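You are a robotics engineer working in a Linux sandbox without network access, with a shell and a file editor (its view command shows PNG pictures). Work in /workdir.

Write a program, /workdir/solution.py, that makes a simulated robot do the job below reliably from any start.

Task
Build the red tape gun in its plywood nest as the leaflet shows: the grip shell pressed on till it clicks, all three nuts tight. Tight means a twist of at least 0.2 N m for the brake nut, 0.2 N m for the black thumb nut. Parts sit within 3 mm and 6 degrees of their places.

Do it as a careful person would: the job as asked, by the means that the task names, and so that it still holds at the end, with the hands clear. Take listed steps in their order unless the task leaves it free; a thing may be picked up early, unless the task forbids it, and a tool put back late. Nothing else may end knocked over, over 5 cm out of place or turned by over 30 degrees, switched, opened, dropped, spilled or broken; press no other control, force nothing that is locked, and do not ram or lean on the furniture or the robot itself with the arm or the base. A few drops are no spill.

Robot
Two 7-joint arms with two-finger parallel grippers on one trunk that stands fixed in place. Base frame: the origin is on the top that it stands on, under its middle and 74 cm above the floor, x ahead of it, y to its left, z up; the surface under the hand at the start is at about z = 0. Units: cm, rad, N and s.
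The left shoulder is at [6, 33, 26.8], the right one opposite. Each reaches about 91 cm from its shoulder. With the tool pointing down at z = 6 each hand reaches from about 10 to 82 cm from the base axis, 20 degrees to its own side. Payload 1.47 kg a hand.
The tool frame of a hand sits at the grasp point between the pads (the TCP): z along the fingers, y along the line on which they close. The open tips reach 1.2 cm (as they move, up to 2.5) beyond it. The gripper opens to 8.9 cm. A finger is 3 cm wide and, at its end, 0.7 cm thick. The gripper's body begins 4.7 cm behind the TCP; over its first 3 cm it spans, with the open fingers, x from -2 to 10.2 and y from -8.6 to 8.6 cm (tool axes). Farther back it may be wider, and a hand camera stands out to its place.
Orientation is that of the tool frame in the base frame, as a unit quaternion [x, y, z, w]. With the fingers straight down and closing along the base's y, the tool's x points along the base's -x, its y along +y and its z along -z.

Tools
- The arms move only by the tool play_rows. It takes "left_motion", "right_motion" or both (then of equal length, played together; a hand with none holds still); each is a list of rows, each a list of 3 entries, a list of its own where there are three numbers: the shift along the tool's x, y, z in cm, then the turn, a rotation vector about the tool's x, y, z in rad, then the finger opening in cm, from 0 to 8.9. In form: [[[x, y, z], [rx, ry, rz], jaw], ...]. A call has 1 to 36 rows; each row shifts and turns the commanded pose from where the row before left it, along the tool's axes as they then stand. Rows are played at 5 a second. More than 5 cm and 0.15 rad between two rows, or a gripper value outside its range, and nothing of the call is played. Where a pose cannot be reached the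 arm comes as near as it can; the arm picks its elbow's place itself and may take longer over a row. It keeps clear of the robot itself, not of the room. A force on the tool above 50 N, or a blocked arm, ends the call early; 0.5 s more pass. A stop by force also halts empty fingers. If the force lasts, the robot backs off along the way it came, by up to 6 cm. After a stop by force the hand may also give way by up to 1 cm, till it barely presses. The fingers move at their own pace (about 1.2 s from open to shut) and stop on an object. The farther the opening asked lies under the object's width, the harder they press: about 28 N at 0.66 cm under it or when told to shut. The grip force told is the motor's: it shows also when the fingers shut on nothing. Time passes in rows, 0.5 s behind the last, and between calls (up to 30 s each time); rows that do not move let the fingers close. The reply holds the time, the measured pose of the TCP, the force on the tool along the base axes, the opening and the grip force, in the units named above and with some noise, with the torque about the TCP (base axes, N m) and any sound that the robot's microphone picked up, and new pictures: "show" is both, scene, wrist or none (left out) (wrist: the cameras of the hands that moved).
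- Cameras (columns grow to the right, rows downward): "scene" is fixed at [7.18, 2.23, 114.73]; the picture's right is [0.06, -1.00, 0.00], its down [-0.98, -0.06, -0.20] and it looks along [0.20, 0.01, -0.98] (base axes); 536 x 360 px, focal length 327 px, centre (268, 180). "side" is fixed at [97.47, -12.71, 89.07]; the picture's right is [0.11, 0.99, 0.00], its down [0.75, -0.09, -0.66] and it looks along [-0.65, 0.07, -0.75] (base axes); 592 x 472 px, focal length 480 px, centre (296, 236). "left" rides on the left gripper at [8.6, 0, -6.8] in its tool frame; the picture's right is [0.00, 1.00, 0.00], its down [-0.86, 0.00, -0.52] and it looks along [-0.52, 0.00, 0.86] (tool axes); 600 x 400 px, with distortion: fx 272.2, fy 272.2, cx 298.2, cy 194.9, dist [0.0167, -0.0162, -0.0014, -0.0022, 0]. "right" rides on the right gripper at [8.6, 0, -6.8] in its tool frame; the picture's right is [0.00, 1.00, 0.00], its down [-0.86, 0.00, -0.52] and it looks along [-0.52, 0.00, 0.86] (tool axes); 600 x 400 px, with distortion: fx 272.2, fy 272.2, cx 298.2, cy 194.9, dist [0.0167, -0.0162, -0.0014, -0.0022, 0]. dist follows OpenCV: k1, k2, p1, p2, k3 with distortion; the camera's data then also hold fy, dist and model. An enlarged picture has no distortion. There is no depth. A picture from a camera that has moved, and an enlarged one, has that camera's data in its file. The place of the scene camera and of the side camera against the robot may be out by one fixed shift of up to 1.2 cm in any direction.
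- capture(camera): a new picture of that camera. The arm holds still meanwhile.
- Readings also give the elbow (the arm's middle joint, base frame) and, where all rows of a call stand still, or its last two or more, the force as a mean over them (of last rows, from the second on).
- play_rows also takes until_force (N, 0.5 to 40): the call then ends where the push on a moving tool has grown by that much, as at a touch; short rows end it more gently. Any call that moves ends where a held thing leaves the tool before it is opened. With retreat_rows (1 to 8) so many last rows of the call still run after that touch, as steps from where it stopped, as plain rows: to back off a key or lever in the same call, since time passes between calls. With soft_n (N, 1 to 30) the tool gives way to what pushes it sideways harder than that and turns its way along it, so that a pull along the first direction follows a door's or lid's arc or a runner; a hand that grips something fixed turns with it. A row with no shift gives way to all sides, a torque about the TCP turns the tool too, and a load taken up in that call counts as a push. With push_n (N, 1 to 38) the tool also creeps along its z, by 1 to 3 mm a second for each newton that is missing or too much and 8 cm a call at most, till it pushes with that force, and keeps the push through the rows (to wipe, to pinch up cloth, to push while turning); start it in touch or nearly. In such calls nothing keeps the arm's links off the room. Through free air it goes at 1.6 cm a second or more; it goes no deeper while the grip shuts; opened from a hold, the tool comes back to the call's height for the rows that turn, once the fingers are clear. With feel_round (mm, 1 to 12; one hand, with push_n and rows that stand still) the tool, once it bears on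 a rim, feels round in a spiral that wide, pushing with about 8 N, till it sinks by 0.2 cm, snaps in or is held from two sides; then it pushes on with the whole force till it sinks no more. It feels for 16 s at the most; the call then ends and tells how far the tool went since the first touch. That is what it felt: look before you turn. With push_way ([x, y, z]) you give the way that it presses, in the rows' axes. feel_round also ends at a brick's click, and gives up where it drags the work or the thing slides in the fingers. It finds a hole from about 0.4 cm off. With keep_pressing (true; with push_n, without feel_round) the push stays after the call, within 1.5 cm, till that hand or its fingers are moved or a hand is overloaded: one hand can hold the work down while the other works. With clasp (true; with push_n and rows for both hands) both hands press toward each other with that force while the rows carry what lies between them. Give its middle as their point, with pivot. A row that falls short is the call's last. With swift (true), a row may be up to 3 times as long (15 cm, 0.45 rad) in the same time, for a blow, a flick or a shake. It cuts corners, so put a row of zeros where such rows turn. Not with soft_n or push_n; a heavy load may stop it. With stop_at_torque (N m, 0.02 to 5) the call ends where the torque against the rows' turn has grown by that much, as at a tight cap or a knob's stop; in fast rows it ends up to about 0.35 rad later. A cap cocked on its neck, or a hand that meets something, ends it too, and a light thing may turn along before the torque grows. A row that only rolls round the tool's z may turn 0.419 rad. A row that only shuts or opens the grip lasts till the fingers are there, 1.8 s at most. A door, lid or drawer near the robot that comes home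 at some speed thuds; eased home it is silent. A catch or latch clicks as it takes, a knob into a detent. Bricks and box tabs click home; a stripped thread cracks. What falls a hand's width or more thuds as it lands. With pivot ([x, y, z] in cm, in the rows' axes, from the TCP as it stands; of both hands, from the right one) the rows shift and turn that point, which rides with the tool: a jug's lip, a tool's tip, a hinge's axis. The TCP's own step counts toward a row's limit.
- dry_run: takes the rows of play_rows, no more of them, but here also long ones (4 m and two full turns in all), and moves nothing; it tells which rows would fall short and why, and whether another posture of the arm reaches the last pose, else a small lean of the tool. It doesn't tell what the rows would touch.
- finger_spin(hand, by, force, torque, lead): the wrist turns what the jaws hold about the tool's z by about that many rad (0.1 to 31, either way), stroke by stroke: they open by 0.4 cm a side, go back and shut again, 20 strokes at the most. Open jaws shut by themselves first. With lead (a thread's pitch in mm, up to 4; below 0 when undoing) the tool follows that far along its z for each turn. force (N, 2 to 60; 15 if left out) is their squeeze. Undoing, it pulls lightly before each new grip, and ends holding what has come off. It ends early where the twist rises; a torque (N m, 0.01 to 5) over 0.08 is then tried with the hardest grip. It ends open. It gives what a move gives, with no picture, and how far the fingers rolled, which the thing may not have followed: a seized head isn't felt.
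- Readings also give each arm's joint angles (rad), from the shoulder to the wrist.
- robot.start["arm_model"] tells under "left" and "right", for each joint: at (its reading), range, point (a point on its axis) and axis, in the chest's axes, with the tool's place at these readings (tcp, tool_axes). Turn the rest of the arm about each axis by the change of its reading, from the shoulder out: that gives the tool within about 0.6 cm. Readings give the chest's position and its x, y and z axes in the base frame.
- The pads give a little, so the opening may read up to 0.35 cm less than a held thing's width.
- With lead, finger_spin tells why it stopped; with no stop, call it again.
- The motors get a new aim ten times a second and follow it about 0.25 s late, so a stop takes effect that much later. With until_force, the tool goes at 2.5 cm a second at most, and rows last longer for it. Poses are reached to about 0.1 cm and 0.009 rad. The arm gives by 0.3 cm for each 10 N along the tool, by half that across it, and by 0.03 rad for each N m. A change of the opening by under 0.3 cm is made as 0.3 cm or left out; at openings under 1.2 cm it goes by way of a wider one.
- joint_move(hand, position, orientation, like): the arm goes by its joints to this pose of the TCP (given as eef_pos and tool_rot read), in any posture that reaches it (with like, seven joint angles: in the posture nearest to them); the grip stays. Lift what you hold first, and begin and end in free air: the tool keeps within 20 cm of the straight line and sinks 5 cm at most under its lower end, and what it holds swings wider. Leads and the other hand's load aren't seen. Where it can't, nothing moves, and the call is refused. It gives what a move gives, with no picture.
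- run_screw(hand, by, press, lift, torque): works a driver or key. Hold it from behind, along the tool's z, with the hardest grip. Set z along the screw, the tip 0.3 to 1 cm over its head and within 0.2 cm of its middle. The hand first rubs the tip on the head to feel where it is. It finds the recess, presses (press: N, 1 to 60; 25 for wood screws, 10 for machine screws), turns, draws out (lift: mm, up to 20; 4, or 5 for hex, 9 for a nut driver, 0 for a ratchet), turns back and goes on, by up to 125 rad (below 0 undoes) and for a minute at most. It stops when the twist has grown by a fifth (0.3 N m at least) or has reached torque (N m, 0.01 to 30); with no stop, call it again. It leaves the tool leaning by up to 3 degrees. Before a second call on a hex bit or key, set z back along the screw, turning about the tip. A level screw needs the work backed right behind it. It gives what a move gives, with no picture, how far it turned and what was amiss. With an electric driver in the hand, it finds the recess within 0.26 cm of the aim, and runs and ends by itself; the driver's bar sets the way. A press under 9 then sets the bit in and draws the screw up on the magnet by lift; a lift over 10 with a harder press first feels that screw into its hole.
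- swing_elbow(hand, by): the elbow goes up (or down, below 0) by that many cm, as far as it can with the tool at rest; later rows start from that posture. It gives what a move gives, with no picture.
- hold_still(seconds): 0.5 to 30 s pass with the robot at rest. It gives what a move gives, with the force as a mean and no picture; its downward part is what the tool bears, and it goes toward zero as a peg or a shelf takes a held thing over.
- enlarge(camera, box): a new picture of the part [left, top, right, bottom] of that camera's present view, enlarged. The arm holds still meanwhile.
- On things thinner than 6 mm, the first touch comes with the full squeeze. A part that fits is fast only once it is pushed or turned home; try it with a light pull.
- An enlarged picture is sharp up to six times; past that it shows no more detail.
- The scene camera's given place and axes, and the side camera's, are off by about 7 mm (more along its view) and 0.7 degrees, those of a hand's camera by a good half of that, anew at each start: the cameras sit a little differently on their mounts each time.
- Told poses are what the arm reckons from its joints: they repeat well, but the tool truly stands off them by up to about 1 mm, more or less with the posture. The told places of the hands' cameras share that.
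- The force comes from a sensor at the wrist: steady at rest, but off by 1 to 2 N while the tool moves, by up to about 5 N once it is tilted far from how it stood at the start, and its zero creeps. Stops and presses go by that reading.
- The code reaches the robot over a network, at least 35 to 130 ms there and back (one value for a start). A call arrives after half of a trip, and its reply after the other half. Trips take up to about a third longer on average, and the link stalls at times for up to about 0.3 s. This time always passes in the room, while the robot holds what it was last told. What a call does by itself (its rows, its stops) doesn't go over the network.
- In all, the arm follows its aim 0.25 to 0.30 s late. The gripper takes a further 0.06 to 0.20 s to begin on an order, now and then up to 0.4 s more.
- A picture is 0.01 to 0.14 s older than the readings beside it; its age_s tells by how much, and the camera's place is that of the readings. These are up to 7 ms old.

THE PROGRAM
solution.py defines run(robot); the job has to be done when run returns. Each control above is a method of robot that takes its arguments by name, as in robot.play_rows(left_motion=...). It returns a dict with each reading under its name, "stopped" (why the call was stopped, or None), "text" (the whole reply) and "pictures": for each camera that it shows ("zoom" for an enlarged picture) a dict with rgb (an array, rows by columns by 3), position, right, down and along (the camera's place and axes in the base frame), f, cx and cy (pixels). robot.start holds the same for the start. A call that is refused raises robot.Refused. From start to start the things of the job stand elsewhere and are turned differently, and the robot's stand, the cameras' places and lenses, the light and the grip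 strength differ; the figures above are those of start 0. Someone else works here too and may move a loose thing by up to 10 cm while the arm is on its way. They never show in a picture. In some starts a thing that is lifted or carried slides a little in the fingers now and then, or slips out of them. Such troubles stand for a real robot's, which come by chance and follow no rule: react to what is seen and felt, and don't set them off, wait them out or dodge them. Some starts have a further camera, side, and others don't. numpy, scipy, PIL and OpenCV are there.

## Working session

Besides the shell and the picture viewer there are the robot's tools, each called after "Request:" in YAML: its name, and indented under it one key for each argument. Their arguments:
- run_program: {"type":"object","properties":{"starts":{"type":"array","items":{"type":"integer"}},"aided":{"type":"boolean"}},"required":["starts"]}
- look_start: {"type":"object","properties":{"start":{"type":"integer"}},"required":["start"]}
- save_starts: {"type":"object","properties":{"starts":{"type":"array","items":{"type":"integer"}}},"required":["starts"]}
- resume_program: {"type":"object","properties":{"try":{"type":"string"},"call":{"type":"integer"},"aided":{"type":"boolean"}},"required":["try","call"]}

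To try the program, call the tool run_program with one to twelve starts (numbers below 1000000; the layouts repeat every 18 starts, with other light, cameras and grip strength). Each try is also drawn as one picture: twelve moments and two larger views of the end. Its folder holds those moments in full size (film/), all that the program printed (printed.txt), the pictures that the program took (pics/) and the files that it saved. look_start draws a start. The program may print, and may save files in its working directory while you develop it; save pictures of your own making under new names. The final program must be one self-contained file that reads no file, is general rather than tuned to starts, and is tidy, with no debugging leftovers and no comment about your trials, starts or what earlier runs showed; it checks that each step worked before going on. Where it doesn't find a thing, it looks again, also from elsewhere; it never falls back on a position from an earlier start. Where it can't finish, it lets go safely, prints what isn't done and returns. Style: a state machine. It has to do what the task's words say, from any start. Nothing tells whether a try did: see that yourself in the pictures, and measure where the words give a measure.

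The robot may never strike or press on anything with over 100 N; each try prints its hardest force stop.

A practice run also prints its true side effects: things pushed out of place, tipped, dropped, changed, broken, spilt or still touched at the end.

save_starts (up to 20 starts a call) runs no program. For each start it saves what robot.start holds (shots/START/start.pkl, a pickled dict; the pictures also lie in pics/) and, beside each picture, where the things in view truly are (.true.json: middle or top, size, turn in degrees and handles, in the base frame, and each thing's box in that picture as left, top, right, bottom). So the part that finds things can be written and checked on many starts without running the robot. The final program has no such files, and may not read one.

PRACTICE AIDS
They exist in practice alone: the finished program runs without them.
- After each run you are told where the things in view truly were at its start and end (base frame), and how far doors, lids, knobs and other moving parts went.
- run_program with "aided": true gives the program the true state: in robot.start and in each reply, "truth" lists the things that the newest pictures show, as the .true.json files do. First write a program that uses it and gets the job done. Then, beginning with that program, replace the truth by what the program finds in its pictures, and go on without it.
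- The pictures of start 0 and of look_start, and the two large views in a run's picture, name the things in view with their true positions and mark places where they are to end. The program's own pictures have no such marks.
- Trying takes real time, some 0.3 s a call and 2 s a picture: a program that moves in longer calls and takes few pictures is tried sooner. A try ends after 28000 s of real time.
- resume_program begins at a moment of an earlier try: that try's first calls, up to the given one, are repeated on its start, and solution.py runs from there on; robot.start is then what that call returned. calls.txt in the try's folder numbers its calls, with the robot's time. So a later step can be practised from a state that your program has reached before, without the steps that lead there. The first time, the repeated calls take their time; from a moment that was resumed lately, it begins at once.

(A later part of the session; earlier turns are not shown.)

View /workdir/runs/024_start13/film.png

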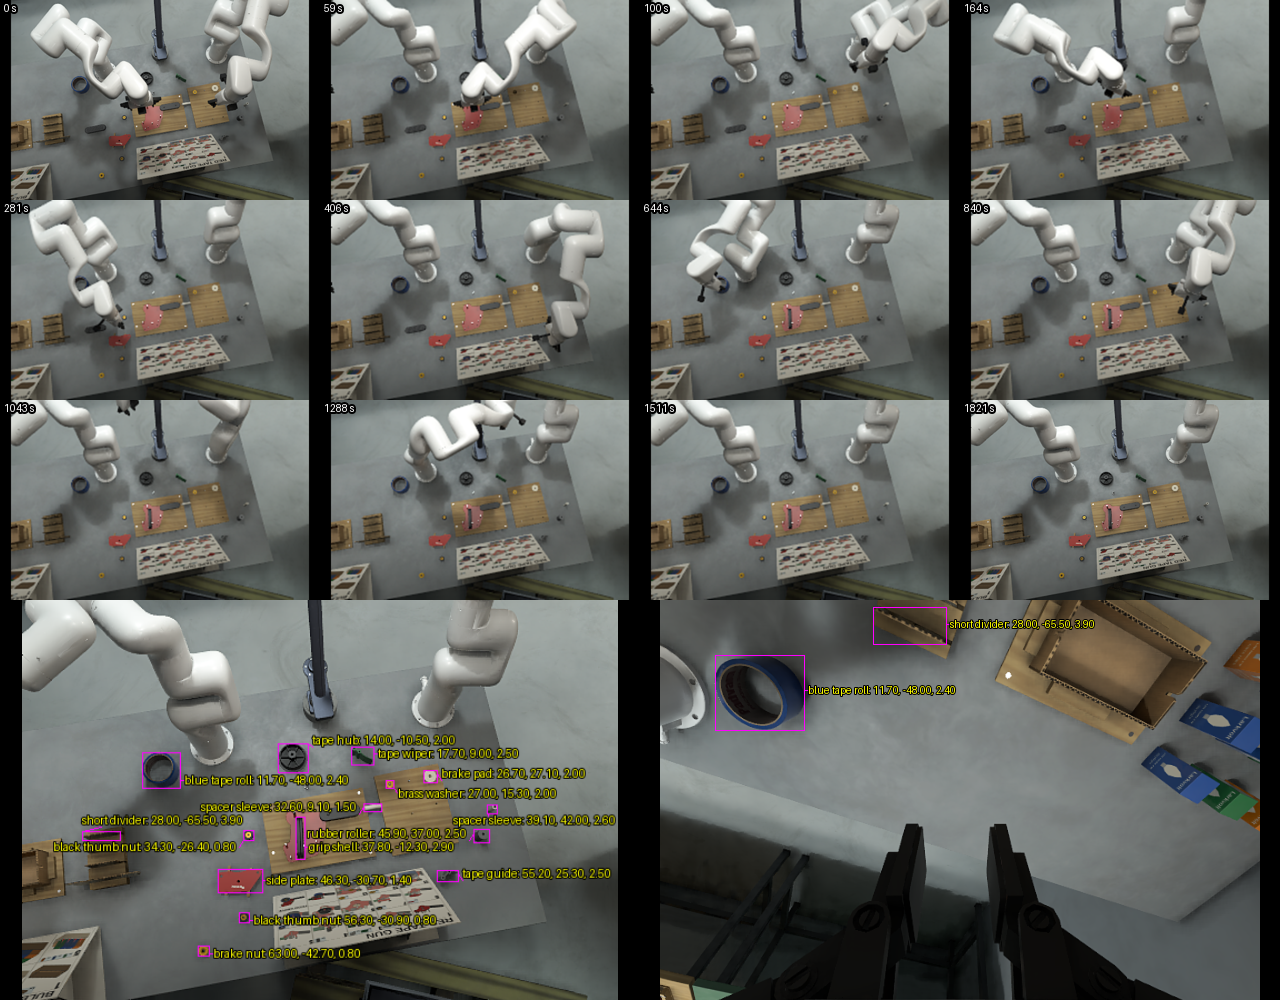

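```bash
cd /workdir; for r in runs/0{16,19,20,23,24}_start*; do n=$(grep -c "\] carry" $r/out.txt 2>/dev/null); echo "== $r carries=$n"; grep -h -B3 "left the tool" $r/out.txt 2>/dev/null | grep -v "^Trouble\|^TROUBLE" | cut -c1-200; grep -h "^TROUBLE" $r/out.txt 2>/dev/null | cut -c1-150 | sort | uniq -c; done
```

```text
== runs/016_start1 carries=8
      4 TROUBLE the black thumb nut is not between the fingers
== runs/016_start2 carries=0
== runs/016_start3 carries=5
      4 TROUBLE no hand can take the spacer sleeve
== runs/016_start4 carries=12
   fit tape wiper v65 s=0.66 d=[-0.01 -0.03 -0.01] r=[ 0.003  0.    -0.005]
   fit tape wiper v66 s=0.67 d=[ 0.02 -0.   -0.01] r=[-0.001 -0.    -0.001]
[283 t=499.3 cpu=124] grasp tape wiper
   mv l to z=13.53 err=[ 0.07  0.02 -0.01] rot=[0. 0. 0.] F=[-0.1  0.  -0.2] w=0.0 stopped in row 6 (left hand): the held thing left the tool; the commanded pose is now the measured one
      4 TROUBLE the black thumb nut did not go on
      1 TROUBLE the left arm was stopped on its way: stopped in row 6 (left hand): the held thing left the tool; the commanded pose is now the measured one
== runs/016_start5 carries=18
      4 TROUBLE the brake nut did not go on
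== runs/016_start8 carries=0
== runs/019_start1 carries=0
== runs/019_start3 carries=2
   fit tape guide v69 s=0.63 d=[ 0.03 -0.02 -0.01] r=[-0.    -0.    -0.004]
   fit tape guide v70 s=0.61 d=[-0.01  0.   -0.02] r=[0.    0.001 0.   ]
[248 t=477.9 cpu=64] grasp tape guide
   mv r to z=12.47 err=[0.01 0.03 0.11] rot=[ 0.002  0.    -0.   ] F=[-0.1  0.1  0.3] w=0.0 stopped in row 6 (right hand): the held thing left the tool; the commanded pose is now the measured one
      8 TROUBLE tape guide approach no hand can take the tape guide
      1 TROUBLE tape guide grasp the right arm was stopped on its way: stopped in row 6 (right hand): the held thing left the tool; the command
== runs/019_start6 carries=1
[335 t=587.8 cpu=57] grasp grip shell
[339 t=594.1 cpu=57] carry grip shell
   SOUND heard thud
   mv r to z=8.38 err=[  2.67 -16.84   9.52] rot=[-0.003 -0.006 -1.819] F=[ 0.  -0.1  0.4] w=0.0 stopped in row 20 (right hand): the held thing left the tool; the commanded pose is now the measured on
      1 TROUBLE grip shell approach no hand can take the grip shell
      1 TROUBLE grip shell carry the right arm was stopped on its way: stopped in row 20 (right hand): the held thing left the tool; the comman
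      1 TROUBLE grip shell finish the right arm found no way to its rest
      6 TROUBLE grip shell seek the grip shell was not found again
      1 TROUBLE grip shell seek the right arm found no way to its rest
== runs/019_start8 carries=17
      1 TROUBLE brake nut tighten the left arm was stopped on its way: stopped in row 1 (left hand): the arm was blocked (arm near the robot's b
      1 TROUBLE brake nut tighten the left arm was stopped on its way: stopped in row 2 (left hand): the arm was blocked (arm near the robot's b
      1 TROUBLE tape wiper set_down the left arm was stopped on its way: stopped in row 28 (left hand): the arm was blocked; the commanded pose is
== runs/020_start1 carries=15
== runs/020_start3 carries=15
      5 TROUBLE spacer sleeve approach no hand can take the spacer sleeve
== runs/020_start6 carries=2
      8 TROUBLE tape guide approach no hand can take the tape guide
      1 TROUBLE tape guide grasp the fingers met something on their way to the tape guide
== runs/020_start8 carries=15
[591 t=1281.0 cpu=138] grasp brake pad
[595 t=1286.9 cpu=138] carry brake pad
   SOUND heard thud
   mv r to z=13.59 err=[ 1.97 -5.59 -0.09] rot=[-0.003  0.003 -0.07 ] F=[-0.3 -0.4  0.2] w=0.0 stopped in row 13 (right hand): the held thing left the tool; the commanded pose is now the measured one
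--
   fit brass washer v205 s=0.67 d=[ 0.06  0.03 -0.01] r=[ 0. -0.  0.]
   fit brass washer v206 s=0.50 d=[-0.01 -0.08 -0.01] r=[ 0. -0. -0.]
[826 t=1646.4 cpu=165] grasp brass washer
   mv r to z=9.70 err=[ 0.04 -0.01 -0.01] rot=[0. 0. 0.] F=[-0.2  0.  -0.1] w=0.0 stopped in row 6 (right hand): the held thing left the tool; the commanded pose is now the measured one
--
   fit brass washer v214 s=0.50 d=[ 0.01 -0.   -0.01] r=[ 0. -0. -0.]
[855 t=1696.2 cpu=169] grasp brass washer
[859 t=1702.1 cpu=169] carry brass washer
   mv r to z=13.61 err=[ 0.3  -0.19 -0.06] rot=[-0.004  0.007 -0.009] F=[ 0.3 -0.3  0.1] w=0.0 stopped in row 15 (right hand): the held thing left the tool; the commanded pose is now the measured one
      1 TROUBLE brake pad carry the right arm was stopped on its way: stopped in row 13 (right hand): the held thing left the tool; the comman
      1 TROUBLE brass washer carry the right arm was stopped on its way: stopped in row 15 (right hand): the held thing left the tool; the comman
      1 TROUBLE brass washer grasp the right arm was stopped on its way: stopped in row 6 (right hand): the held thing left the tool; the command
      7 TROUBLE brass washer seek the brass washer was not found again
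== runs/023_start16 carries=1
== runs/023_start6 carries=15
      1 TROUBLE spacer sleeve approach the right arm was stopped on its way: right hand out of reach, approached as far as the arm can: row 25 (row 2
      1 TROUBLE tape guide grasp the left arm was stopped on its way: left hand out of reach, approached as far as the arm can: row 1 (row 1: t
      1 TROUBLE tape hub approach the left arm was stopped on its way: left hand out of reach, approached as far as the arm can: row 29 (row 29:
      1 TROUBLE tape hub grasp the tape hub is not between the fingers
== runs/023_start7 carries=3
      1 TROUBLE tape guide approach the right arm was stopped on its way: stopped in row 27 (left hand): the arm was blocked (arm near the other a
      6 TROUBLE tape guide recover the right arm was stopped on its way: right hand out of reach, approached as far as the arm can: row 1 (row 1:
      1 TROUBLE tape guide recover the right arm was stopped on its way: right hand out of reach, approached as far as the arm can: row 2 (row 2:
      1 TROUBLE tape guide set_down there is no free spot for the tape guide
== runs/023_start9 carries=15
      1 TROUBLE  finish the right arm found no way to its rest
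      1 TROUBLE tape hub grasp the tape hub is not between the fingers
== runs/024_start13 carries=1
   fit grip shell v60 s=0.39 d=[ 0.03 -0.02 -0.03] r=[-0.002 -0.001 -0.   ]
[211 t=438.7 cpu=66] grasp grip shell
[215 t=445.3 cpu=66] carry grip shell
   mv r to z=8.37 err=[  6.14 -10.16   5.01] rot=[ 0.005  0.01  -0.744] F=[-0.4 -0.2 -0.2] w=0.0 stopped in row 21 (right hand): the held thing left the tool; the commanded pose is now the measured on
      1 TROUBLE grip shell carry the right arm was stopped on its way: stopped in row 21 (right hand): the held thing left the tool; the comman
      1 TROUBLE grip shell grasp the fingers met something on their way to the grip shell
      3 TROUBLE grip shell seek the grip shell was not found again
      1 TROUBLE grip shell seek the left arm was stopped on its way: left hand out of reach, approached as far as the arm can: row 1 (row 1: t
      2 TROUBLE grip shell seek the left arm was stopped on its way: left hand out of reach, approached as far as the arm can: row 3 (row 3: t
      1 TROUBLE grip shell seek the left arm was stopped on its way: left hand out of reach, approached as far as the arm can: row 5 (row 5: t
== runs/024_start14 carries=16
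      1 TROUBLE grip shell engage the grip shell did not go on
== runs/024_start16 carries=15
== runs/024_start7 carries=15
```

```bash
cd /workdir; cat dev/src/37_search.py dev/src/35_fit.py dev/src/30_view.py
```

```text
# ---------------------------------------------------------------- searching the views for a kind of thing

SEED_CELL = 0.4
STANDING = (0.3, 0.3, 0.03, 0.003, 0.003, 0.1)
LOOSE = (0.4, 0.4, 0.4, 0.15, 0.15, 0.15)


def seeds_for(kind, views, area, count):
    """The spots of the area (its two corners) where the views best show an unknown thing of the kind's colour.

    A thing has edges in several directions, unlike a shadow's border or the rim of the table.
    """
    xs, ys = (np.arange(low, high, SEED_CELL) for low, high in zip(*area))
    grid = np.stack(np.broadcast_arrays(xs[:, None], ys[None, :], kind.perch + kind.middle[2] + 0.3), -1)
    total, weight = np.zeros(grid.shape[:2]), np.full(grid.shape[:2], 0.3)
    spread = max(0.6, 0.45 * kind.radius) / SEED_CELL
    for view in views:
        pixels = view.project(grid)
        inside = view.contains(pixels)
        if inside.any():
            free = view.unexplained(0.0 if kind is BOARD else NEST_TOP)
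            layers = np.dstack([np.ones_like(free), kind.colour.likeness(view), *view.edge_field]) * free[..., None]
            layers = view.sample(cv2.blur(layers, (5, 5)), pixels) * inside[..., None]
            seen, colour, edges, cosine, sine = cv2.GaussianBlur(layers, (0, 0), spread).transpose(2, 0, 1)
            total += np.sqrt(colour * np.maximum(0.0, edges - np.hypot(cosine, sine) - 0.03 * seen))
            weight += seen
    level, seeds = total / weight, []
    while len(seeds) < count and level.max() > 0.02:
        seeds.append(grid.reshape(-1, 3)[level.argmax()] * [1, 1, 0])
        level[np.linalg.norm((grid - seeds[-1])[..., :2], axis=2) < max(2.2, kind.radius)] = 0.0
    return seeds


def best_pose(kind, rest, views, seed, reach, cell, yaws=None):
    """The best of the poses on a grid round seed, as (score, pose); rest is the pose at the origin."""
    steps = np.arange(-reach, reach + cell / 2, cell)
    offsets = np.array([(x, y, 0.0) for x in steps for y in steps])
    if yaws is None:
        period = kind.period if lean(rest) < 0.01 else FULL_TURN
        yaws = np.linspace(0, period, max(1, math.ceil(period * kind.radius / (1.5 * cell))), endpoint=False)
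    best = (-1.0, None)
    for yaw in yaws:
        where = shift(*seed) @ turn(z=yaw) @ rest
        total, weight = np.zeros(len(offsets)), 30
        for view in views:
            points, _, normals, _ = view.visible_edges(kind.shape, where)
            pick = np.linspace(0, len(points) - 1, min(len(points), 90)).astype(int)
            if len(pick) > 10:
                tolerance = 0.7 * cell * view.pixels_per_cm(seed)
                pixels = view.project(place(where, points[pick]) + offsets[:, None])
                total += view.edge_response(pixels, normals[pick], tolerance).sum(1)
                weight += len(pick)
        if total.max() / weight > best[0]:
            best = (total.max() / weight, shift(*offsets[total.argmax()]) @ where)
    return best


def has_its_colour(kind, where, views):
    """Whether as much of a thing's outline is filled with its kind's colour as should be."""
    points = place(where, kind.shape.inside)
    shares = [view.sample(kind.colour.likeness(view), view.project(points[view.sees(points, kind.shape)])[None])
              for view in views if view.sees(points, kind.shape).any()]
    return bool(shares) and kind.colour.share[0] <= np.mean(np.hstack(shares)) <= kind.colour.share[1]


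def find_at(kind, views, seed, rests):
    """The best fit of a kind near seed in one of the rests, as (score, pose)."""
    near = [view for view in views if view.contains(view.project(seed + UP), 10)]
    cell = 0.05 * kind.radius + 0.11
    trials = [best_pose(kind, rest, near, seed, 1.0 + 0.6 * kind.radius, cell) for rest in rests]
    best = (0.0, None)
    for score, where in sorted(trials, key=lambda trial: -trial[0])[:3]:
        if score > 0.1:
            spread = STANDING if lean(where) < 0.01 else LOOSE
            where, score = fit(kind, where, near, spread, (cell, 0.6 * cell, 0.09, 0.07))
            if score > best[0] and has_its_colour(kind, where, near):
                best = (score, where)
    return best


def fit_leaning(kind, where, views):
    """The best fit, as (score, pose), of a thing that may lean on something in a pose not far from where."""
    best = (0.0, where)
    for _ in range(3):
        thing, trials = Thing(kind, best[1]), []
        for axis in (np.zeros(2), *ring((0, 0), 0.25, 6)):
            tipped = shift(*thing.centre[:2]) @ kind.resting(turn(*axis) @ thing.where, thing.corners[:, 2].min())
            trials.append(fit(kind, tipped, views, LOOSE, (0.4, 0.25, 0.15, 0.09, 0.07))[::-1])
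        better = max(trials, key=lambda trial: trial[0])
        if better[0] < best[0] + 0.02:
            break
        best = better
    return best[0], shift(z=max(0.0, -Thing(kind, best[1]).corners[:, 2].min())) @ best[1]


def calibrate(views, frame, mount):
    """The camera's true mount and the frame's pose that fit views from several sides, and the fit's score."""
    targets = []
    for view in views:
        _, where = best_pose(FRAME, turn(z=heading(frame)), [view], frame[:3, 3], 2.5, 0.3, (-0.03, 0.0, 0.03))
        where, _ = fit(FRAME, frame if where is None else where, [view], [1, 1, 1, 0.02, 0.02, 0.03],
                       (0.4, 0.25, 0.15, 0.08))
        targets.append(view.project(place(where, FRAME.shape.corners)))
    spread = np.array([1.0, 1.0, 0.03, 0.002, 0.002, 0.05, 0.6, 0.6, 0.6, 0.012, 0.012, 0.012])

    def locate(values, index):
        views[index].camera = views[index].hand.where @ mount @ twist(values[6:])
        return frame @ twist(values[:6])

    def misses(values):
        corners = [place(locate(values, index), FRAME.shape.corners) for index in range(len(views))]
        pixels = [view.project(points) - target for view, points, target in zip(views, corners, targets)]
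        return np.r_[np.ravel(pixels) / 10, values / spread]

    first = least_squares(misses, np.zeros(12), loss="soft_l1", x_scale=spread).x
    values, score = adjust(views, FRAME.shape, locate, spread, (0.15, 0.08, 0.05, 0.03), first)
    return mount @ twist(values[6:]), frame @ twist(values[:6]), score


def adjust(views, shape, locate, spread, blurs, first=0.0):
    """Fit parameters (expected to be zero within spread) to a shape's edges in the views.

    locate(values, index) sets the camera of view index, if that is unknown too, and gives the shape's pose.
    The blurs (cm) tell from round to round how far off an edge may be. The second result is the share of
    the shape's edges that the pictures bear out.
    """
    spread = np.asarray(spread, float)
    values, nudges = first + np.zeros(len(spread)), 1e-5 * np.eye(len(spread))
    trusts = []
    for blur in blurs:
        matches = [Match(view, shape, locate(values, index), 3 * blur) for index, view in enumerate(views)]
        seen = [(index, match) for index, match in enumerate(matches) if len(match.points)]
        slopes = {index: np.array([match.moved(locate(values + nudge, index)) for nudge in nudges]).T / 1e-5
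                  for index, match in seen}
        step = np.zeros(len(spread))
        for _ in range(4):
            normal, pull, trusts = np.diag(spread ** -2), -values / spread ** 2, []
            for index, match in seen:
                moved = slopes[index] @ step
                miss, trust = match.errors(moved, blur)
                weight = trust / max(1.5, blur * match.scale) ** 2
                normal += slopes[index].T @ (weight[:, None] * slopes[index])
                pull += slopes[index].T @ (weight * (miss + moved))
                trusts.extend(trust)
            step = np.linalg.solve(normal, pull)
        values += step
    return values, float(np.sum(trusts)) / (len(trusts) + 15)


def fit(kind, where, views, spread, blurs=(0.2, 0.1, 0.05, 0.03), axes=None):
    """A thing's pose fitted to the views, and its score. It may shift along and turn about the given axes."""
    pivot = pose(None if axes is None else axes[:3, :3], place(where, kind.middle))
    within = inverse(pivot) @ where
    values, score = adjust(views, kind.shape, lambda values, _: pivot @ twist(values) @ within, spread, blurs)
    return pivot @ twist(values) @ within, score


# ---------------------------------------------------------------- pictures and edge fitting

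REDNESS = np.array([1.0, -1.5, 0.5])
DIRECTIONS = 8


def in_sight(points, eye, things):
    """Which points are not behind one of the things, as seen from eye."""
    seen = np.ones(len(points), bool)
    rays = unit(points - eye)
    for thing in things:
        near = seen & (np.linalg.norm(np.cross(rays, thing.centre - eye), axis=1) < thing.kind.radius)
        if near.any():
            back = inverse(thing.where)
            seen[near] = ~thing.kind.shape.hides(place(back, points[near]), place(back, eye))
    return seen


class View:
    """An undistorted picture, the pose of its camera, and the hand and things that may stand in its way."""

    def __init__(self, picture, camera, hand, things):
        self.camera, self.hand, self.things = camera, hand, things
        self.focal = picture["f"]
        self.centre = np.array([picture["cx"], picture["cy"]]) - 0.5
        self.rgb = cv2.GaussianBlur(picture["rgb"].astype(np.float32), (0, 0), 0.9)
        sharp = self.rgb - 0.6 * cv2.GaussianBlur(self.rgb, (0, 0), 2.5)
        self.slopes = (cv2.Sobel(sharp, -1, 1, 0, scale=0.125), cv2.Sobel(sharp, -1, 0, 1, scale=0.125))
        self.noise = max(0.2, float(np.median(np.linalg.norm(self.slopes[0][::3, ::3], axis=2))))
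        self.responses = {}

    def tints(self):
        """Per pixel: the hue, the saturation and the brightness against the grey table."""
        logs = np.log(self.rgb + 8.0)
        chroma = np.stack([logs[..., 0] - logs[..., 2], 2 * logs[..., 1] - logs[..., 0] - logs[..., 2]], -1)
        chroma *= np.float32([1.0, 0.577])
        grey = np.linalg.norm(chroma, axis=2) < 0.25
        if grey.any():
            chroma -= np.median(chroma[grey], axis=0)
        light = logs.mean(2)
        hue = (np.arctan2(chroma[..., 1], chroma[..., 0]) + 1.5) % FULL_TURN - 1.5
        return hue, np.linalg.norm(chroma, axis=2), light - np.median(light)

    def edge_field(self):
        """Per pixel: an edge's strength (0 to 1), and that times the cosine and sine of twice its direction."""
        uu, uv, vv = ((a * b).sum(2) for a, b in itertools.combinations_with_replacement(self.slopes, 2))
        return np.array([uu + vv, uu - vv, 2 * uv]) / (uu + vv + (3 * self.noise) ** 2)

    def unexplained(self, floor):
        """Per pixel: 0 where a known thing shows, else 1; of things no higher than floor, only the rims count."""
        mask = np.ones(self.rgb.shape[:2], np.float32)
        for thing in (self.hand, *self.things):
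            for hull in thing.kind.shape.hulls:
                points = place(thing.where, hull)
                outline = cv2.convexHull(np.clip(self.project(points), -5000, 5000).astype(np.int32))
                cv2.polylines(mask, [outline], True, 0.0, 7)
                if points[:, 2].max() > floor:
                    cv2.fillConvexPoly(mask, outline, 0.0)
        return mask

    def edge_response(self, pixels, normals, tolerance):
        """How much more than round about there is an edge of these normals within tolerance (px) of the pixels."""
        size = max(1, round(tolerance))
        if size not in self.responses:
            _, cosine, sine = self.edge_field
            disc = cv2.getStructuringElement(cv2.MORPH_ELLIPSE, (2 * size - 1, 2 * size - 1))
            layers = []
            for angle in np.arange(DIRECTIONS) * FULL_TURN / DIRECTIONS:
                layer = cv2.dilate(np.maximum(0, cosine * math.cos(angle) + sine * math.sin(angle)) ** 2, disc)
                layer -= cv2.blur(layer, (6 * size + 9, 6 * size + 9))
                layers.append(np.pad(np.round(100 * layer).astype(np.int8), 1))
            self.responses[size] = np.array(layers)
        layers = self.responses[size]
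        direction = np.round(np.arctan2(normals[:, 1], normals[:, 0]) * DIRECTIONS / math.pi).astype(int) % DIRECTIONS
        index = np.clip(pixels + 1.5, 0, np.array(layers.shape[:0:-1]) - 1).astype(int)
        return layers[direction, index[..., 1], index[..., 0]] * np.float32(0.01)

    def project(self, points):
        local = place(inverse(self.camera), points)
        return self.centre + self.focal * local[..., :2] / np.maximum(local[..., 2:], 0.5)

    def pixels_per_cm(self, point):
        return self.focal / max(1.0, float(place(inverse(self.camera), point)[2]))

    def contains(self, pixels, border=3):
        height, width = self.rgb.shape[:2]
        return ((pixels >= border) & (pixels < [width - border, height - border])).all(-1)

    def sees(self, points, skip=None):
        """Which points are in the picture and not behind anything other than the shape skip."""
        seen = self.contains(self.project(points))
        blockers = [thing for thing in (self.hand, *self.things) if thing.kind.shape is not skip]
        seen[seen] = in_sight(points[seen], self.camera[:3, 3], blockers)
        return seen

    def visible_edges(self, shape, where, blocked=True):
        """The shape's edge points that show (own frame), their pixels, picture normals and red marks."""
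        eye = place(inverse(where), self.camera[:3, 3])
        points, tangents, red = shape.edges(eye)
        keep = ~shape.hides(points, eye)
        if blocked:
            keep &= self.sees(place(where, points), skip=shape)
        points, tangents = points[keep], tangents[keep]
        pixels = self.project(place(where, points))
        along = unit(self.project(place(where, points + 0.01 * tangents)) - pixels)
        return points, pixels, along[:, ::-1] * [1, -1], red[keep]

    def sample(self, image, pixels):
        pixels = pixels.astype(np.float32)
        return cv2.remap(image, pixels[..., 0], pixels[..., 1], cv2.INTER_LINEAR,
                         borderMode=cv2.BORDER_REPLICATE)

    def edges_across(self, pixels, normals, red, reach, count=4):
        """The strongest picture edges along each normal: their offsets (px) and strengths (0 to 1)."""
        steps = np.arange(-math.ceil(reach) - 1, math.ceil(reach) + 2)
        line = pixels[:, None] + steps[:, None] * normals[:, None]
        aside = 1.5 * (normals[:, ::-1] * [1, -1])[:, None]
        du, dv = (sum(self.sample(slope, line + k * aside) for k in (-1, 0, 1)) / 3 for slope in self.slopes)
        nu, nv = normals[:, 0, None, None], normals[:, 1, None, None]
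        rise = du * nu + dv * nv
        across = np.linalg.norm(rise, axis=2)
        level = across - np.linalg.norm(du * nv - dv * nu, axis=2)
        across[red] = level[red] = rise[red] @ REDNESS
        before, here, after = across[:, :-2], across[:, 1:-1], across[:, 2:]
        level = np.where((here >= before) & (here > after), level[:, 1:-1], 0.0)
        level = np.where(level > np.maximum(self.noise, 0.12 * level.max(1, keepdims=True)), level, 0.0)
        offsets = steps[1:-1] + 0.5 * (before - after) / np.minimum(before - 2 * here + after, -1e-6)
        best = np.argsort(-level, axis=1)[:, :count]
        level = np.take_along_axis(level, best, 1)
        offsets = np.where(level > 0, np.take_along_axis(offsets, best, 1), 1e3)
        return offsets, level ** 2 / (level ** 2 + (3 * self.noise) ** 2)


class Match:
    """A shape's edges paired with the picture edges near them in one view."""

    def __init__(self, view, shape, where, reach):
        self.view = view
        self.points, self.pixels, self.normals, red = view.visible_edges(shape, where)
        self.scale = view.pixels_per_cm(place(where, shape.corners.mean(0)))
        if len(self.points):
            self.offsets, self.strengths = view.edges_across(self.pixels, self.normals, red,
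                                                             max(3.0, reach * self.scale))

    def moved(self, where):
        """How far (px) each edge point has gone along its normal with the shape at where."""
        return ((self.view.project(place(where, self.points)) - self.pixels) * self.normals).sum(1)

    def errors(self, moved, blur):
        """The offset of the likeliest picture edge of each point, and how far it is trusted."""
        misses = self.offsets - moved[:, None]
        trust = self.strengths / (1 + (misses / max(1.0, blur * self.scale)) ** 2) ** 2
        best = trust.argmax(1)[:, None]
        return np.take_along_axis(misses, best, 1)[:, 0], np.take_along_axis(trust, best, 1)[:, 0]
```

```bash
cd /workdir; cat dev/rv.py dev/lib.py dev/logger.py; cat dev/src/20_frame.py dev/src/25_parts.py
```

```text
exec(open('/workdir/dev/lib.py').read())
import pickle,io
np.set_printoptions(suppress=True,linewidth=200,precision=3)
def rviews(run):
    D=[]; f=open(f'{run}/views.pkl','rb')
    while True:
        try: D.append(pickle.load(f))
        except EOFError: break
    files=sorted(glob.glob(f'{run}/pics/*_zoom.png'),key=lambda f:int(os.path.basename(f).split('_')[0]))
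    files=files[len(files)-len(D):]
    for d,fn in zip(D,files): d['file']=fn
    return D
def rview(D,no,things=None,width=8.9):
    d=dict(D[no]); d['rgb']=cv2.imread(d['file'])[:,:,::-1].copy()
    return View(d,d['camera'],Thing(gripper(round(d.get('width',width),1),False),d['tool']),things or [])
class U(pickle.Unpickler):
    def persistent_load(s,p): return None if p[0]=='robot' else globals()[p[1]] if p[0]=='g' else np.zeros(p[1],np.uint8)
def rstate(run,n,name='*'):
    return U(open(glob.glob(f'{run}/st_{n:04d}_{name}.pkl')[0],'rb')).load()[0]
import sys,glob; sys.path.insert(0,'/workdir/dev')
for _f in sorted(glob.glob('/workdir/dev/src/*.py')): exec(compile(open(_f).read(),_f,'exec'))
from pio import *
from mont import mont
def toolpose(r,h): return pose(Rotation.from_quat(r[h+'_tool_rot']).as_matrix(),r[h+'_eef_pos'])
def canvas(view,up=1):
    im=np.clip(255*(view.rgb/255)**0.75,0,255).astype(np.uint8)[:,:,::-1].copy()
    return cv2.resize(im,None,fx=up,fy=up) if up!=1 else im
def draw(view,shape,where,up=1,im=None,col=(0,255,0)):
    if im is None: im=canvas(view,up)
    _,px,_,_=view.visible_edges(shape,where)
    for u,v in (px+0.5)*up-0.5: cv2.circle(im,(int(round(u*16)),int(round(v*16))),12,col,-1,cv2.LINE_AA,4)
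    return im

import pickle as _pk
class Logged:
    """dev only: records every call and reply"""
    def __init__(s,robot):
        s._r=robot; s.start=robot.start; s.Refused=robot.Refused; s._f=open('log.pkl','wb'); s._n=0; s.t=0
        s._dump('start',{},robot.start)
    def _dump(s,name,k,r):
        q={a:b for a,b in r.items() if a!='pictures'}
        q['pictures']={c:{a:b for a,b in p.items() if a!='rgb'} for c,p in r.get('pictures',{}).items()}
        q['n']=s._n; s.t=r.get('t',s.t)
        _pk.dump((name,k,q),s._f); s._f.flush()
    def __getattr__(s,name):
        fn=getattr(s._r,name)
        def call(**k):
            try: r=fn(**k)
            except s.Refused as e:
                s._dump(name,k,{'refused':str(e)}); print('   refused',name,str(e)[:200]); raise
            s._n+=1; s._dump(name,k,r)
            for key in r:
                if 'sound' in key or 'heard' in key: print('   SOUND',key,r[key])
            return r
        return call


# ---------------------------------------------------------------- the frame and its nest
# The frame's axes: the origin is on the table under the spindle, y runs along the grip, z is up.

FRAME_TOP = 1.2
NEST_TOP = 1.4
NEST_OUTLINE = rectangle(-4.97, 14.78, -8.88, 20.25)
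GRIP_MIDDLE, GRIP_TOP, STUD_SPAN = (1.2, 12.5), 2.6, 3.3
SPINDLE, SPINDLE_TOP = (0.0, 0.0), 9.0
POSTS, POST_TOP = ((6.4, 6.2), (8.2, -3.6)), 7.9
ROLLER_PIN, ROLLER_PIN_TOP = (9.2, 1.2), 7.0
GUIDE_PINS, WIPER_PINS, THIN_PIN_TOP = ((8.4, 4.6), (10.6, 3.8)), ((10.8, -1.4), (11.4, -3.0)), 5.2
FRAME_OUTLINE = np.array([
    [2.09, -1.62], [6.33, -2.4], [6.86, -2.72], [7.22, -4.11], [7.64, -4.55], [8.26, -4.7], [11.69, -4.06],
    [12.26, -3.68], [12.51, -3.08], [11.7, 3.85], [11.52, 4.35], [11.01, 4.82], [7.46, 6.85], [6.81, 7.31],
    [3.02, 8.26]])


def frame_shape():
    shape = Shape(0.2)
    shape.path(FRAME_OUTLINE, FRAME_TOP, closed=False).line((-0.07, 7.09, FRAME_TOP), (-0.8, 2.53, FRAME_TOP))
    shape.circle(SPINDLE, 2.57, FRAME_TOP, 1.95, 3.55).mark_red()
    for a, b in zip(FRAME_OUTLINE[:-1], FRAME_OUTLINE[1:]):
        beside = 0.3 * unit([b[1] - a[1], a[0] - b[0]])
        shape.block(strip(a + beside, b + beside, 0.36), 1.0, NEST_TOP)
    shape.path(stadium(4.13, 1.57, 13) + GRIP_MIDDLE, GRIP_TOP)
    shape.block(stadium(4.1, 1.6) + GRIP_MIDDLE, FRAME_TOP, GRIP_TOP)
    for along in (-STUD_SPAN, STUD_SPAN):
        stud = np.add(GRIP_MIDDLE, (0, along))
        shape.circle(stud, 0.29, 3.48).block(ring(stud, 0.35, 8), GRIP_TOP, 3.4)
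    pins = [(SPINDLE, 0.4, SPINDLE_TOP), (ROLLER_PIN, 0.3, ROLLER_PIN_TOP)]
    pins += [(post, 0.3, POST_TOP) for post in POSTS]
    pins += [(pin, 0.2, THIN_PIN_TOP) for pin in GUIDE_PINS + WIPER_PINS]
    for centre, radius, top in pins:
        shape.circle(centre, radius - 0.1, top).rod(centre, radius, FRAME_TOP + 0.2, top - 0.3)
        shape.block(ring(centre, radius, 8), FRAME_TOP, top - 0.1)
    return shape


def nest_shape():
    shape = Shape(0.5).path(NEST_OUTLINE, NEST_TOP - 0.02)
    for screw in ((9.0, -7.59), (-3.68, -7.59), (-3.68, 18.94)):
        shape.circle(screw, 0.39, NEST_TOP + 0.07)
    for x0, x1, y0, y1 in ((4.0, 14.78, 9.0, 20.25), (-4.97, -3.4, -8.88, 20.25), (-4.97, 14.78, -8.88, -5.4)):
        shape.block(rectangle(x0, x1, y0, y1), 0.0, NEST_TOP - 0.04)
    return shape.block(NEST_OUTLINE, 0.0, FRAME_TOP - 0.1)


# ---------------------------------------------------------------- the parts
# A part's origin is the middle of its (first) hole on its underside; z is up when it is fitted.

UPRIGHT, ON_SIDE, UPSIDE_DOWN = pose(), turn(x=math.pi / 2), turn(x=math.pi)


@dataclass(eq=False)
class Grip:
    """A way to pinch a part: the tool's axes at the point between the pads, and how far the tips go past it.

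    The pads bear on the stretch bearing of the z of these axes, at places stagger apart along x, and may sit
    up to slack off. play is how much wider the fingers come. A grip that is not exact only serves to move the part.
    It is of no use while its z points more steeply up than the sine most_upward.
    """
    axes: np.ndarray
    width: float
    depth: float
    bearing: tuple
    stagger: float = 0.0
    slack: float = 1.0
    play: float = 1.2
    exact: bool = True
    most_upward: float = 2.0


@dataclass
class Colour:
    """Bounds of the hue, the saturation, the brightness, and the share of a thing that has this colour."""
    hue: tuple = (-9.0, 9.0)
    saturation: tuple = (-1.0, 9.0)
    brightness: tuple = (-9.0, 9.0)
    share: tuple = (0.4, 1.0)

    def likeness(self, view):
        result = 1.0
        for tint, (low, high) in zip(view.tints, (self.hue, self.saturation, self.brightness)):
            result = result * np.clip(0.5 + np.minimum(tint - low, high - tint) / 0.15, 0.0, 1.0)
        return result


RED = Colour((-0.8, -0.25), (0.3, 9.0))
GREEN = Colour((0.8, 2.4), (0.18, 9.0))
BLUE = Colour((2.8, 3.9), (0.15, 9.0), share=(0.1, 1.0))
YELLOW = Colour((0.2, 0.55), (0.75, 9.0), share=(0.62, 1.0))
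BRASS_CORE = Colour((0.2, 0.55), (0.7, 9.0), share=(0.04, 0.6))
WOOD = Colour((-0.05, 0.3), (0.33, 0.75))
CREAM = Colour((-0.15, 0.45), (0.05, 0.33), share=(0.3, 1.0))
ANY_COLOUR = Colour()
BLACK = Colour(saturation=(-1.0, 0.3), brightness=(-9.0, -0.2))


@dataclass(eq=False)
class Kind:
    """A kind of thing.

    It looks the same after a turn by period about its z (0: after any turn), and upside down if two_way.
    perch is the height of the rest it is supplied on; attitudes are the ways in which it can lie, if not upright.
    clarity is the score that a right fit in a close view usually gets.
    """
    name: str
    shape: Shape
    colour: Colour = None
    period: float = FULL_TURN
    grips: tuple = ()
    two_way: bool = False
    perch: float = 0.0
    attitudes: tuple = ()
    clarity: float = 0.6

    def __post_init__(self):
        low, high = self.shape.corners.min(0), self.shape.corners.max(0)
        self.middle = (low + high) / 2
        self.radius = float(np.linalg.norm(self.shape.corners - self.middle, axis=1).max())

    def resting(self, attitude=UPRIGHT, floor=0.0):
        """The pose in this attitude with the middle over the origin and the foot on the floor."""
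        where = pose(attitude[:3, :3]) @ shift(*-self.middle)
        return shift(z=floor - place(where, self.shape.corners)[:, 2].min()) @ where


@dataclass(eq=False)
class Thing:
    kind: Kind
    where: np.ndarray

    @property
    def centre(self):
        return place(self.where, self.kind.middle)

    @property
    def corners(self):
        return place(self.where, self.kind.shape.corners)


def grip_on(spot, across, width, heights, **more):
    """A grip from above; heights are the two ends of the side that it bears on, and where the tips go."""
    low, high, tips = heights
    across, middle = unit([*across, 0.0]), (max(low, tips) + high) / 2
    axes = pose(np.c_[np.cross(UP, across), across, -UP], (*spot, middle))
    return Grip(axes, width, middle - tips, (middle - high, middle - low), **more)


def grips_round(width, heights, offset=0.0, **more):
    """Grips from every side of a round part, offset from its axis where they take its wall."""
    return tuple(grip_on(offset * way, way, width, heights, **more) for way in ring((0, 0), 1.0, 24))


def grips_across(spot, way, width, heights, **more):
    return tuple(grip_on(spot, side * np.array(way), width, heights, **more) for side in (1, -1))


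def grips_by_ends(radius, height, spot=(0.0, 0.0)):
    """Grips on the top and the underside of a part that lies on its side."""
    return tuple(Grip(shift(*spot, height / 2) @ side, height, radius, (-radius, radius), exact=False)
                 for side in (ON_SIDE, inverse(ON_SIDE)))


def tube_kind(name, colour, radius, hole, height, grips, **more):
    shape = Shape(min(0.2, radius / 4)).cylinder((0, 0), radius, 0.0, height)
    shape.circle((0, 0), hole, height).circle((0, 0), hole, 0.0)
    if more.get("attitudes"):
        grips += grips_by_ends(radius, height)
    return Kind(name, shape, colour, 0.0, grips, two_way=True, **more)


def nut_kind(name, colour, hole):
    outward = ring((0, 0), 1.0, 72)
    lobes = 0.07 * np.cos(np.arange(72) * FULL_TURN / 6)[:, None] * outward
    shape = Shape(0.12).path(1.19 * outward + lobes, 1.5).path(1.25 * outward + lobes, 0.34)
    shape.block(ring((0, 0), 1.17), 0.34, 1.48).block(ring((0, 0), 0.75, 8), 0.0, 0.34)
    shape.circle((0, 0), 0.75, 1.5).circle((0, 0), hole, 1.5)
    shape.circle((0, 0), 0.75, 0.0).circle((0, 0), hole, 0.0)
    grips = grips_round(2.58, (0.34, 1.5, 0.25)) + grips_by_ends(0.75, 1.5)
    return Kind(name, shape, colour, FULL_TURN / 12, grips, attitudes=(ON_SIDE, UPSIDE_DOWN))


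def blade_kind(name, colour, span, bend, tip, slants):
    """Two tubes, span apart and joined by a web, with a bent tail on the second; it lies on either side at a slant."""
    height, shape = 5.0, Shape(0.15)
    for centre in ((0, 0), (span, 0)):
        shape.cylinder(centre, 0.55, 0.0, height).circle(centre, 0.25, height).circle(centre, 0.25, 0.0)
    root = np.array([span, 0]) + 0.53 * unit(np.subtract(bend, (span, 0)))
    for wall in (strip((0.53, 0), (span - 0.53, 0), 0.25), strip(root, bend, 0.17), strip(bend, tip, 0.17)):
        shape.block(wall, 0.0, height)
        for z in (0.0, height):
            shape.path(wall[:2], z, closed=False).path(wall[2:], z, closed=False)
    shape.rod(tip, 0.085, 0.0, height)
    grips = grips_across((span / 2, 0), (0, 1), 1.1, (0.0, height, 3.0), slack=1.35 - span / 2)
    for angle in np.arange(-3, 4) * 0.2:
        ways = turn(z=angle)[:2, :2]
        along, aside = tip @ ways
        if abs(aside) < 1.8:
            grips += grips_across(ways @ ((along - 0.47) / 2, aside / 2), ways[:, 0], along + 0.63, (0.0, height, 2.2),
                                  stagger=aside, exact=False)
    grips += grips_by_ends(0.55, height, (span / 2, 0))
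    sides = (ON_SIDE @ turn(z=slants[0]), inverse(ON_SIDE) @ turn(z=slants[1]))
    return Kind(name, shape, colour, FULL_TURN, grips, attitudes=(*sides, UPSIDE_DOWN))


def shell_kind():
    top, foot, body = (stadium(4.1, *more)[::-1, ::-1] for more in ((1.56, 13), (1.7, 13), (1.66,)))
    shape = Shape(0.25).path(top, 1.75).path(foot, 0.05).block(body, 0.05, 1.7)
    shape.circle((STUD_SPAN, 0), 0.4, 0.0).circle((-STUD_SPAN, 0), 0.4, 0.0)
    grips = ()
    for spot in ((0.0, 0.0), (2.0, 0.0), (-2.0, 0.0), (3.7, 0.0), (-3.7, 0.0)):
        grips += grips_across(spot, (0, 1), 3.4, (0.0, 1.6, 0.4), exact=abs(spot[0]) < 3.0)
        grips += grips_by_ends(1.5, 1.75, spot)
    return Kind("grip shell", shape, BLACK, math.pi, grips, attitudes=(UPSIDE_DOWN, ON_SIDE), clarity=0.42)


def plate_kind():
    outline = np.array([
        [-3.01, 6.06], [-3.37, 5.92], [-3.68, 5.64], [-3.85, 5.28], [-3.87, 4.76], [-3.45, 2.45], [-2.92, 1.43],
        [-2.52, 0.12], [-2.4, -1.31], [-2.52, -2.5], [-2.11, -4.8], [-1.95, -5.34], [-1.55, -5.74], [-1.2, -5.87],
        [-0.79, -5.88], [2.39, -5.28], [2.69, -5.17], [3.01, -4.94], [3.26, -4.59], [3.32, -3.97], [2.56, 2.55],
        [2.38, 3.12], [1.91, 3.59], [-2.47, 6.04], [-2.68, 6.08]])
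    shape = Shape(0.2).path(outline, 0.3)
    for hole, radius in ((POSTS[0], 0.36), (POSTS[1], 0.36), (ROLLER_PIN, 0.39)):
        shape.circle(np.subtract(hole, ROLLER_PIN), radius, 0.3)
    shape.block(outline[[0, 3, 5, 6, 20, 22]], 0.0, 0.28).block(outline[[6, 8, 11, 14, 17, 19, 20]], 0.0, 0.28)
    grips = grips_across((0.2, -0.3), (0.993, 0.116), 5.4, (0.0, 0.3, -0.35), slack=0.0)
    grips += grips_across((0.275, -2.17), (0.993, 0.116), 5.6, (0.0, 0.3, -0.35), exact=False)
    return Kind("side plate", shape, RED, FULL_TURN, grips, perch=1.2, attitudes=(UPSIDE_DOWN,))


def hub_kind():
    shape = Shape(0.25).circle((0, 0), 4.3, 0.15).block(ring((0, 0), 4.3), 0.0, 0.13)
    shape.cylinder((0, 0), 3.66, 0.15, 2.95).circle((0, 0), 3.52, 2.95)
    shape.circle((0, 0), 1.1, 4.0).circle((0, 0), 0.45, 4.0).rod((0, 0), 1.1, 3.0, 4.0)
    shape.block(ring((0, 0), 1.1), 2.95, 4.0)
    shape.circle((0, 0), 0.45, 0.0)
    grips = grips_round(2.2, (3.0, 4.0, 3.15), slack=0.0) + grips_round(7.32, (0.15, 2.95, 1.6), slack=0.0)
    grips += tuple(Grip(turn(z=spin), 8.6, 1.5, (0.0, 0.15), exact=False, most_upward=0.5)
                   for spin in np.arange(24) * FULL_TURN / 24)
    return Kind("tape hub", shape, BLACK, 0.0, grips, attitudes=(turn(x=2.9), turn(x=1.79)), clarity=0.42)


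def roll_kind():
    height, outer, inner = 4.8, ring((0, 0), 4.6), ring((0, 0), 3.87)
    shape = Shape(0.3).rod((0, 0), 4.6, 0.0, height)
    for radius in (4.6, 4.01, 3.8):
        shape.circle((0, 0), radius, height).circle((0, 0), radius, 0.0)
    for index in range(len(outer)):
        shape.block([inner[index - 1], outer[index - 1], outer[index], inner[index]], 0.0, height)
    grips = grips_round(1.11, (0.0, height, 3.3), offset=4.05, slack=0.0) + grips_by_ends(4.6, height)
    return Kind("tape roll", shape, BLUE, 0.0, grips, two_way=True, attitudes=(ON_SIDE,))


def board_kind():
    shape = Shape(0.4).path(BOARD_OUTLINE, BOARD_TOP).block(BOARD_OUTLINE, 0.0, BOARD_TOP - 0.02)
    for peg in ((8.7, 6.5), (8.7, 0.5), (8.7, -5.95), (-0.3, 6.0), (1.2, -1.45), (-8.3, 0.1)):
        shape.block(ring(peg, 0.22, 6), BOARD_TOP, 2.4)
    for pedestal, radius, rim in (((-8.3, 6.0), 1.2, 1.8), ((-8.3, -5.75), 0.8, 1.1)):
        shape.block(ring(pedestal, radius, 8), BOARD_TOP, 1.75).circle(pedestal, rim, 2.2)
    return Kind("peg board", shape, WOOD, math.pi)


def plate_rest_kind():
    shape = Shape(0.4).block(rectangle(-0.4, 0.4, -2.55, 2.55), 0.0, 1.15)
    for bar in (rectangle(-3.9, 3.9, 2.55, 3.3), rectangle(-3.9, 3.9, -3.3, -2.55)):
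        shape.block(bar, 0.0, 1.15)
    return Kind("plate rest", shape)


def leaflet_kind():
    """The leaflet on its stand; its own y is up and its z runs along its foot."""
    foot, top, half = (0.0, 0.1), (13.9, 26.3), 21.0
    corners = [(*foot, -half), (*foot, half), (*top, half), (*top, -half)]
    shape = Shape(0.8).block([(0.05, 0.0), (19.3, 0.0), (14.0, 26.3)], -half, half)
    for a, b in zip(corners, corners[1:] + corners[:1]):
        shape.line(a, b)
    return Kind("leaflet", shape)


def next_bench_kind():
    """The space to keep out of on the right of this job's area, from the frame's middle: the next job stands there."""
    shape = Shape(1.0).block(rectangle(-14.0, 6.0, -100.0, -SIDEWAYS - 1.0), 0.0, 8.5)
    return Kind("next bench", shape.block(rectangle(12.0, 34.0, -100.0, -SIDEWAYS - 9.0), 0.0, 27.0))


SIDEWAYS = 49.0
LYING = (ON_SIDE, turn(x=1.19))
BOARD_OUTLINE, BOARD_TOP = rectangle(-11.75, 11.75, -9.5, 9.5), 1.0
SHELL = shell_kind()
WIPER = blade_kind("tape wiper", GREEN, 1.709, (3.73, -0.24), (6.17, 0.04), (-0.11, 0.09))
GUIDE = blade_kind("tape guide", ANY_COLOUR, 2.341, (3.39, -0.76), (3.91, -1.73), (0.31, 0.0))
ROLLER = tube_kind("rubber roller", ANY_COLOUR, 1.4, 0.35, 5.0, grips_round(2.8, (0.0, 5.0, 3.0), play=1.0),
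                   attitudes=LYING)
SLEEVE = tube_kind("spacer sleeve", CREAM, 0.65, 0.35, 5.2, grips_round(1.3, (0.0, 5.2, 3.2)), attitudes=LYING)
PLATE = plate_kind()
THUMB_NUT = nut_kind("black thumb nut", BRASS_CORE, 0.33)
PAD = tube_kind("brake pad", CREAM, 1.8, 0.45, 0.4, grips_round(3.6, (0.0, 0.4, -0.2)), perch=1.8)
HUB = hub_kind()
ROLL = roll_kind()
SPRING = tube_kind("brake spring", ANY_COLOUR, 0.68, 0.52, 1.2, grips_round(1.36, (0.0, 1.2, 0.2)),
                   attitudes=(ON_SIDE,), clarity=0.55)
WASHER = tube_kind("brass washer", YELLOW, 1.1, 0.45, 0.4, grips_round(2.2, (0.0, 0.4, -0.2)), perch=1.8)
BRAKE_NUT = nut_kind("brake nut", YELLOW, 0.43)
FRAME = Kind("frame", frame_shape(), RED)
NEST = Kind("nest", nest_shape())
BOARD = board_kind()
PLATE_REST = plate_rest_kind()
LEAFLET = leaflet_kind()
NEXT_BENCH = next_bench_kind()
```

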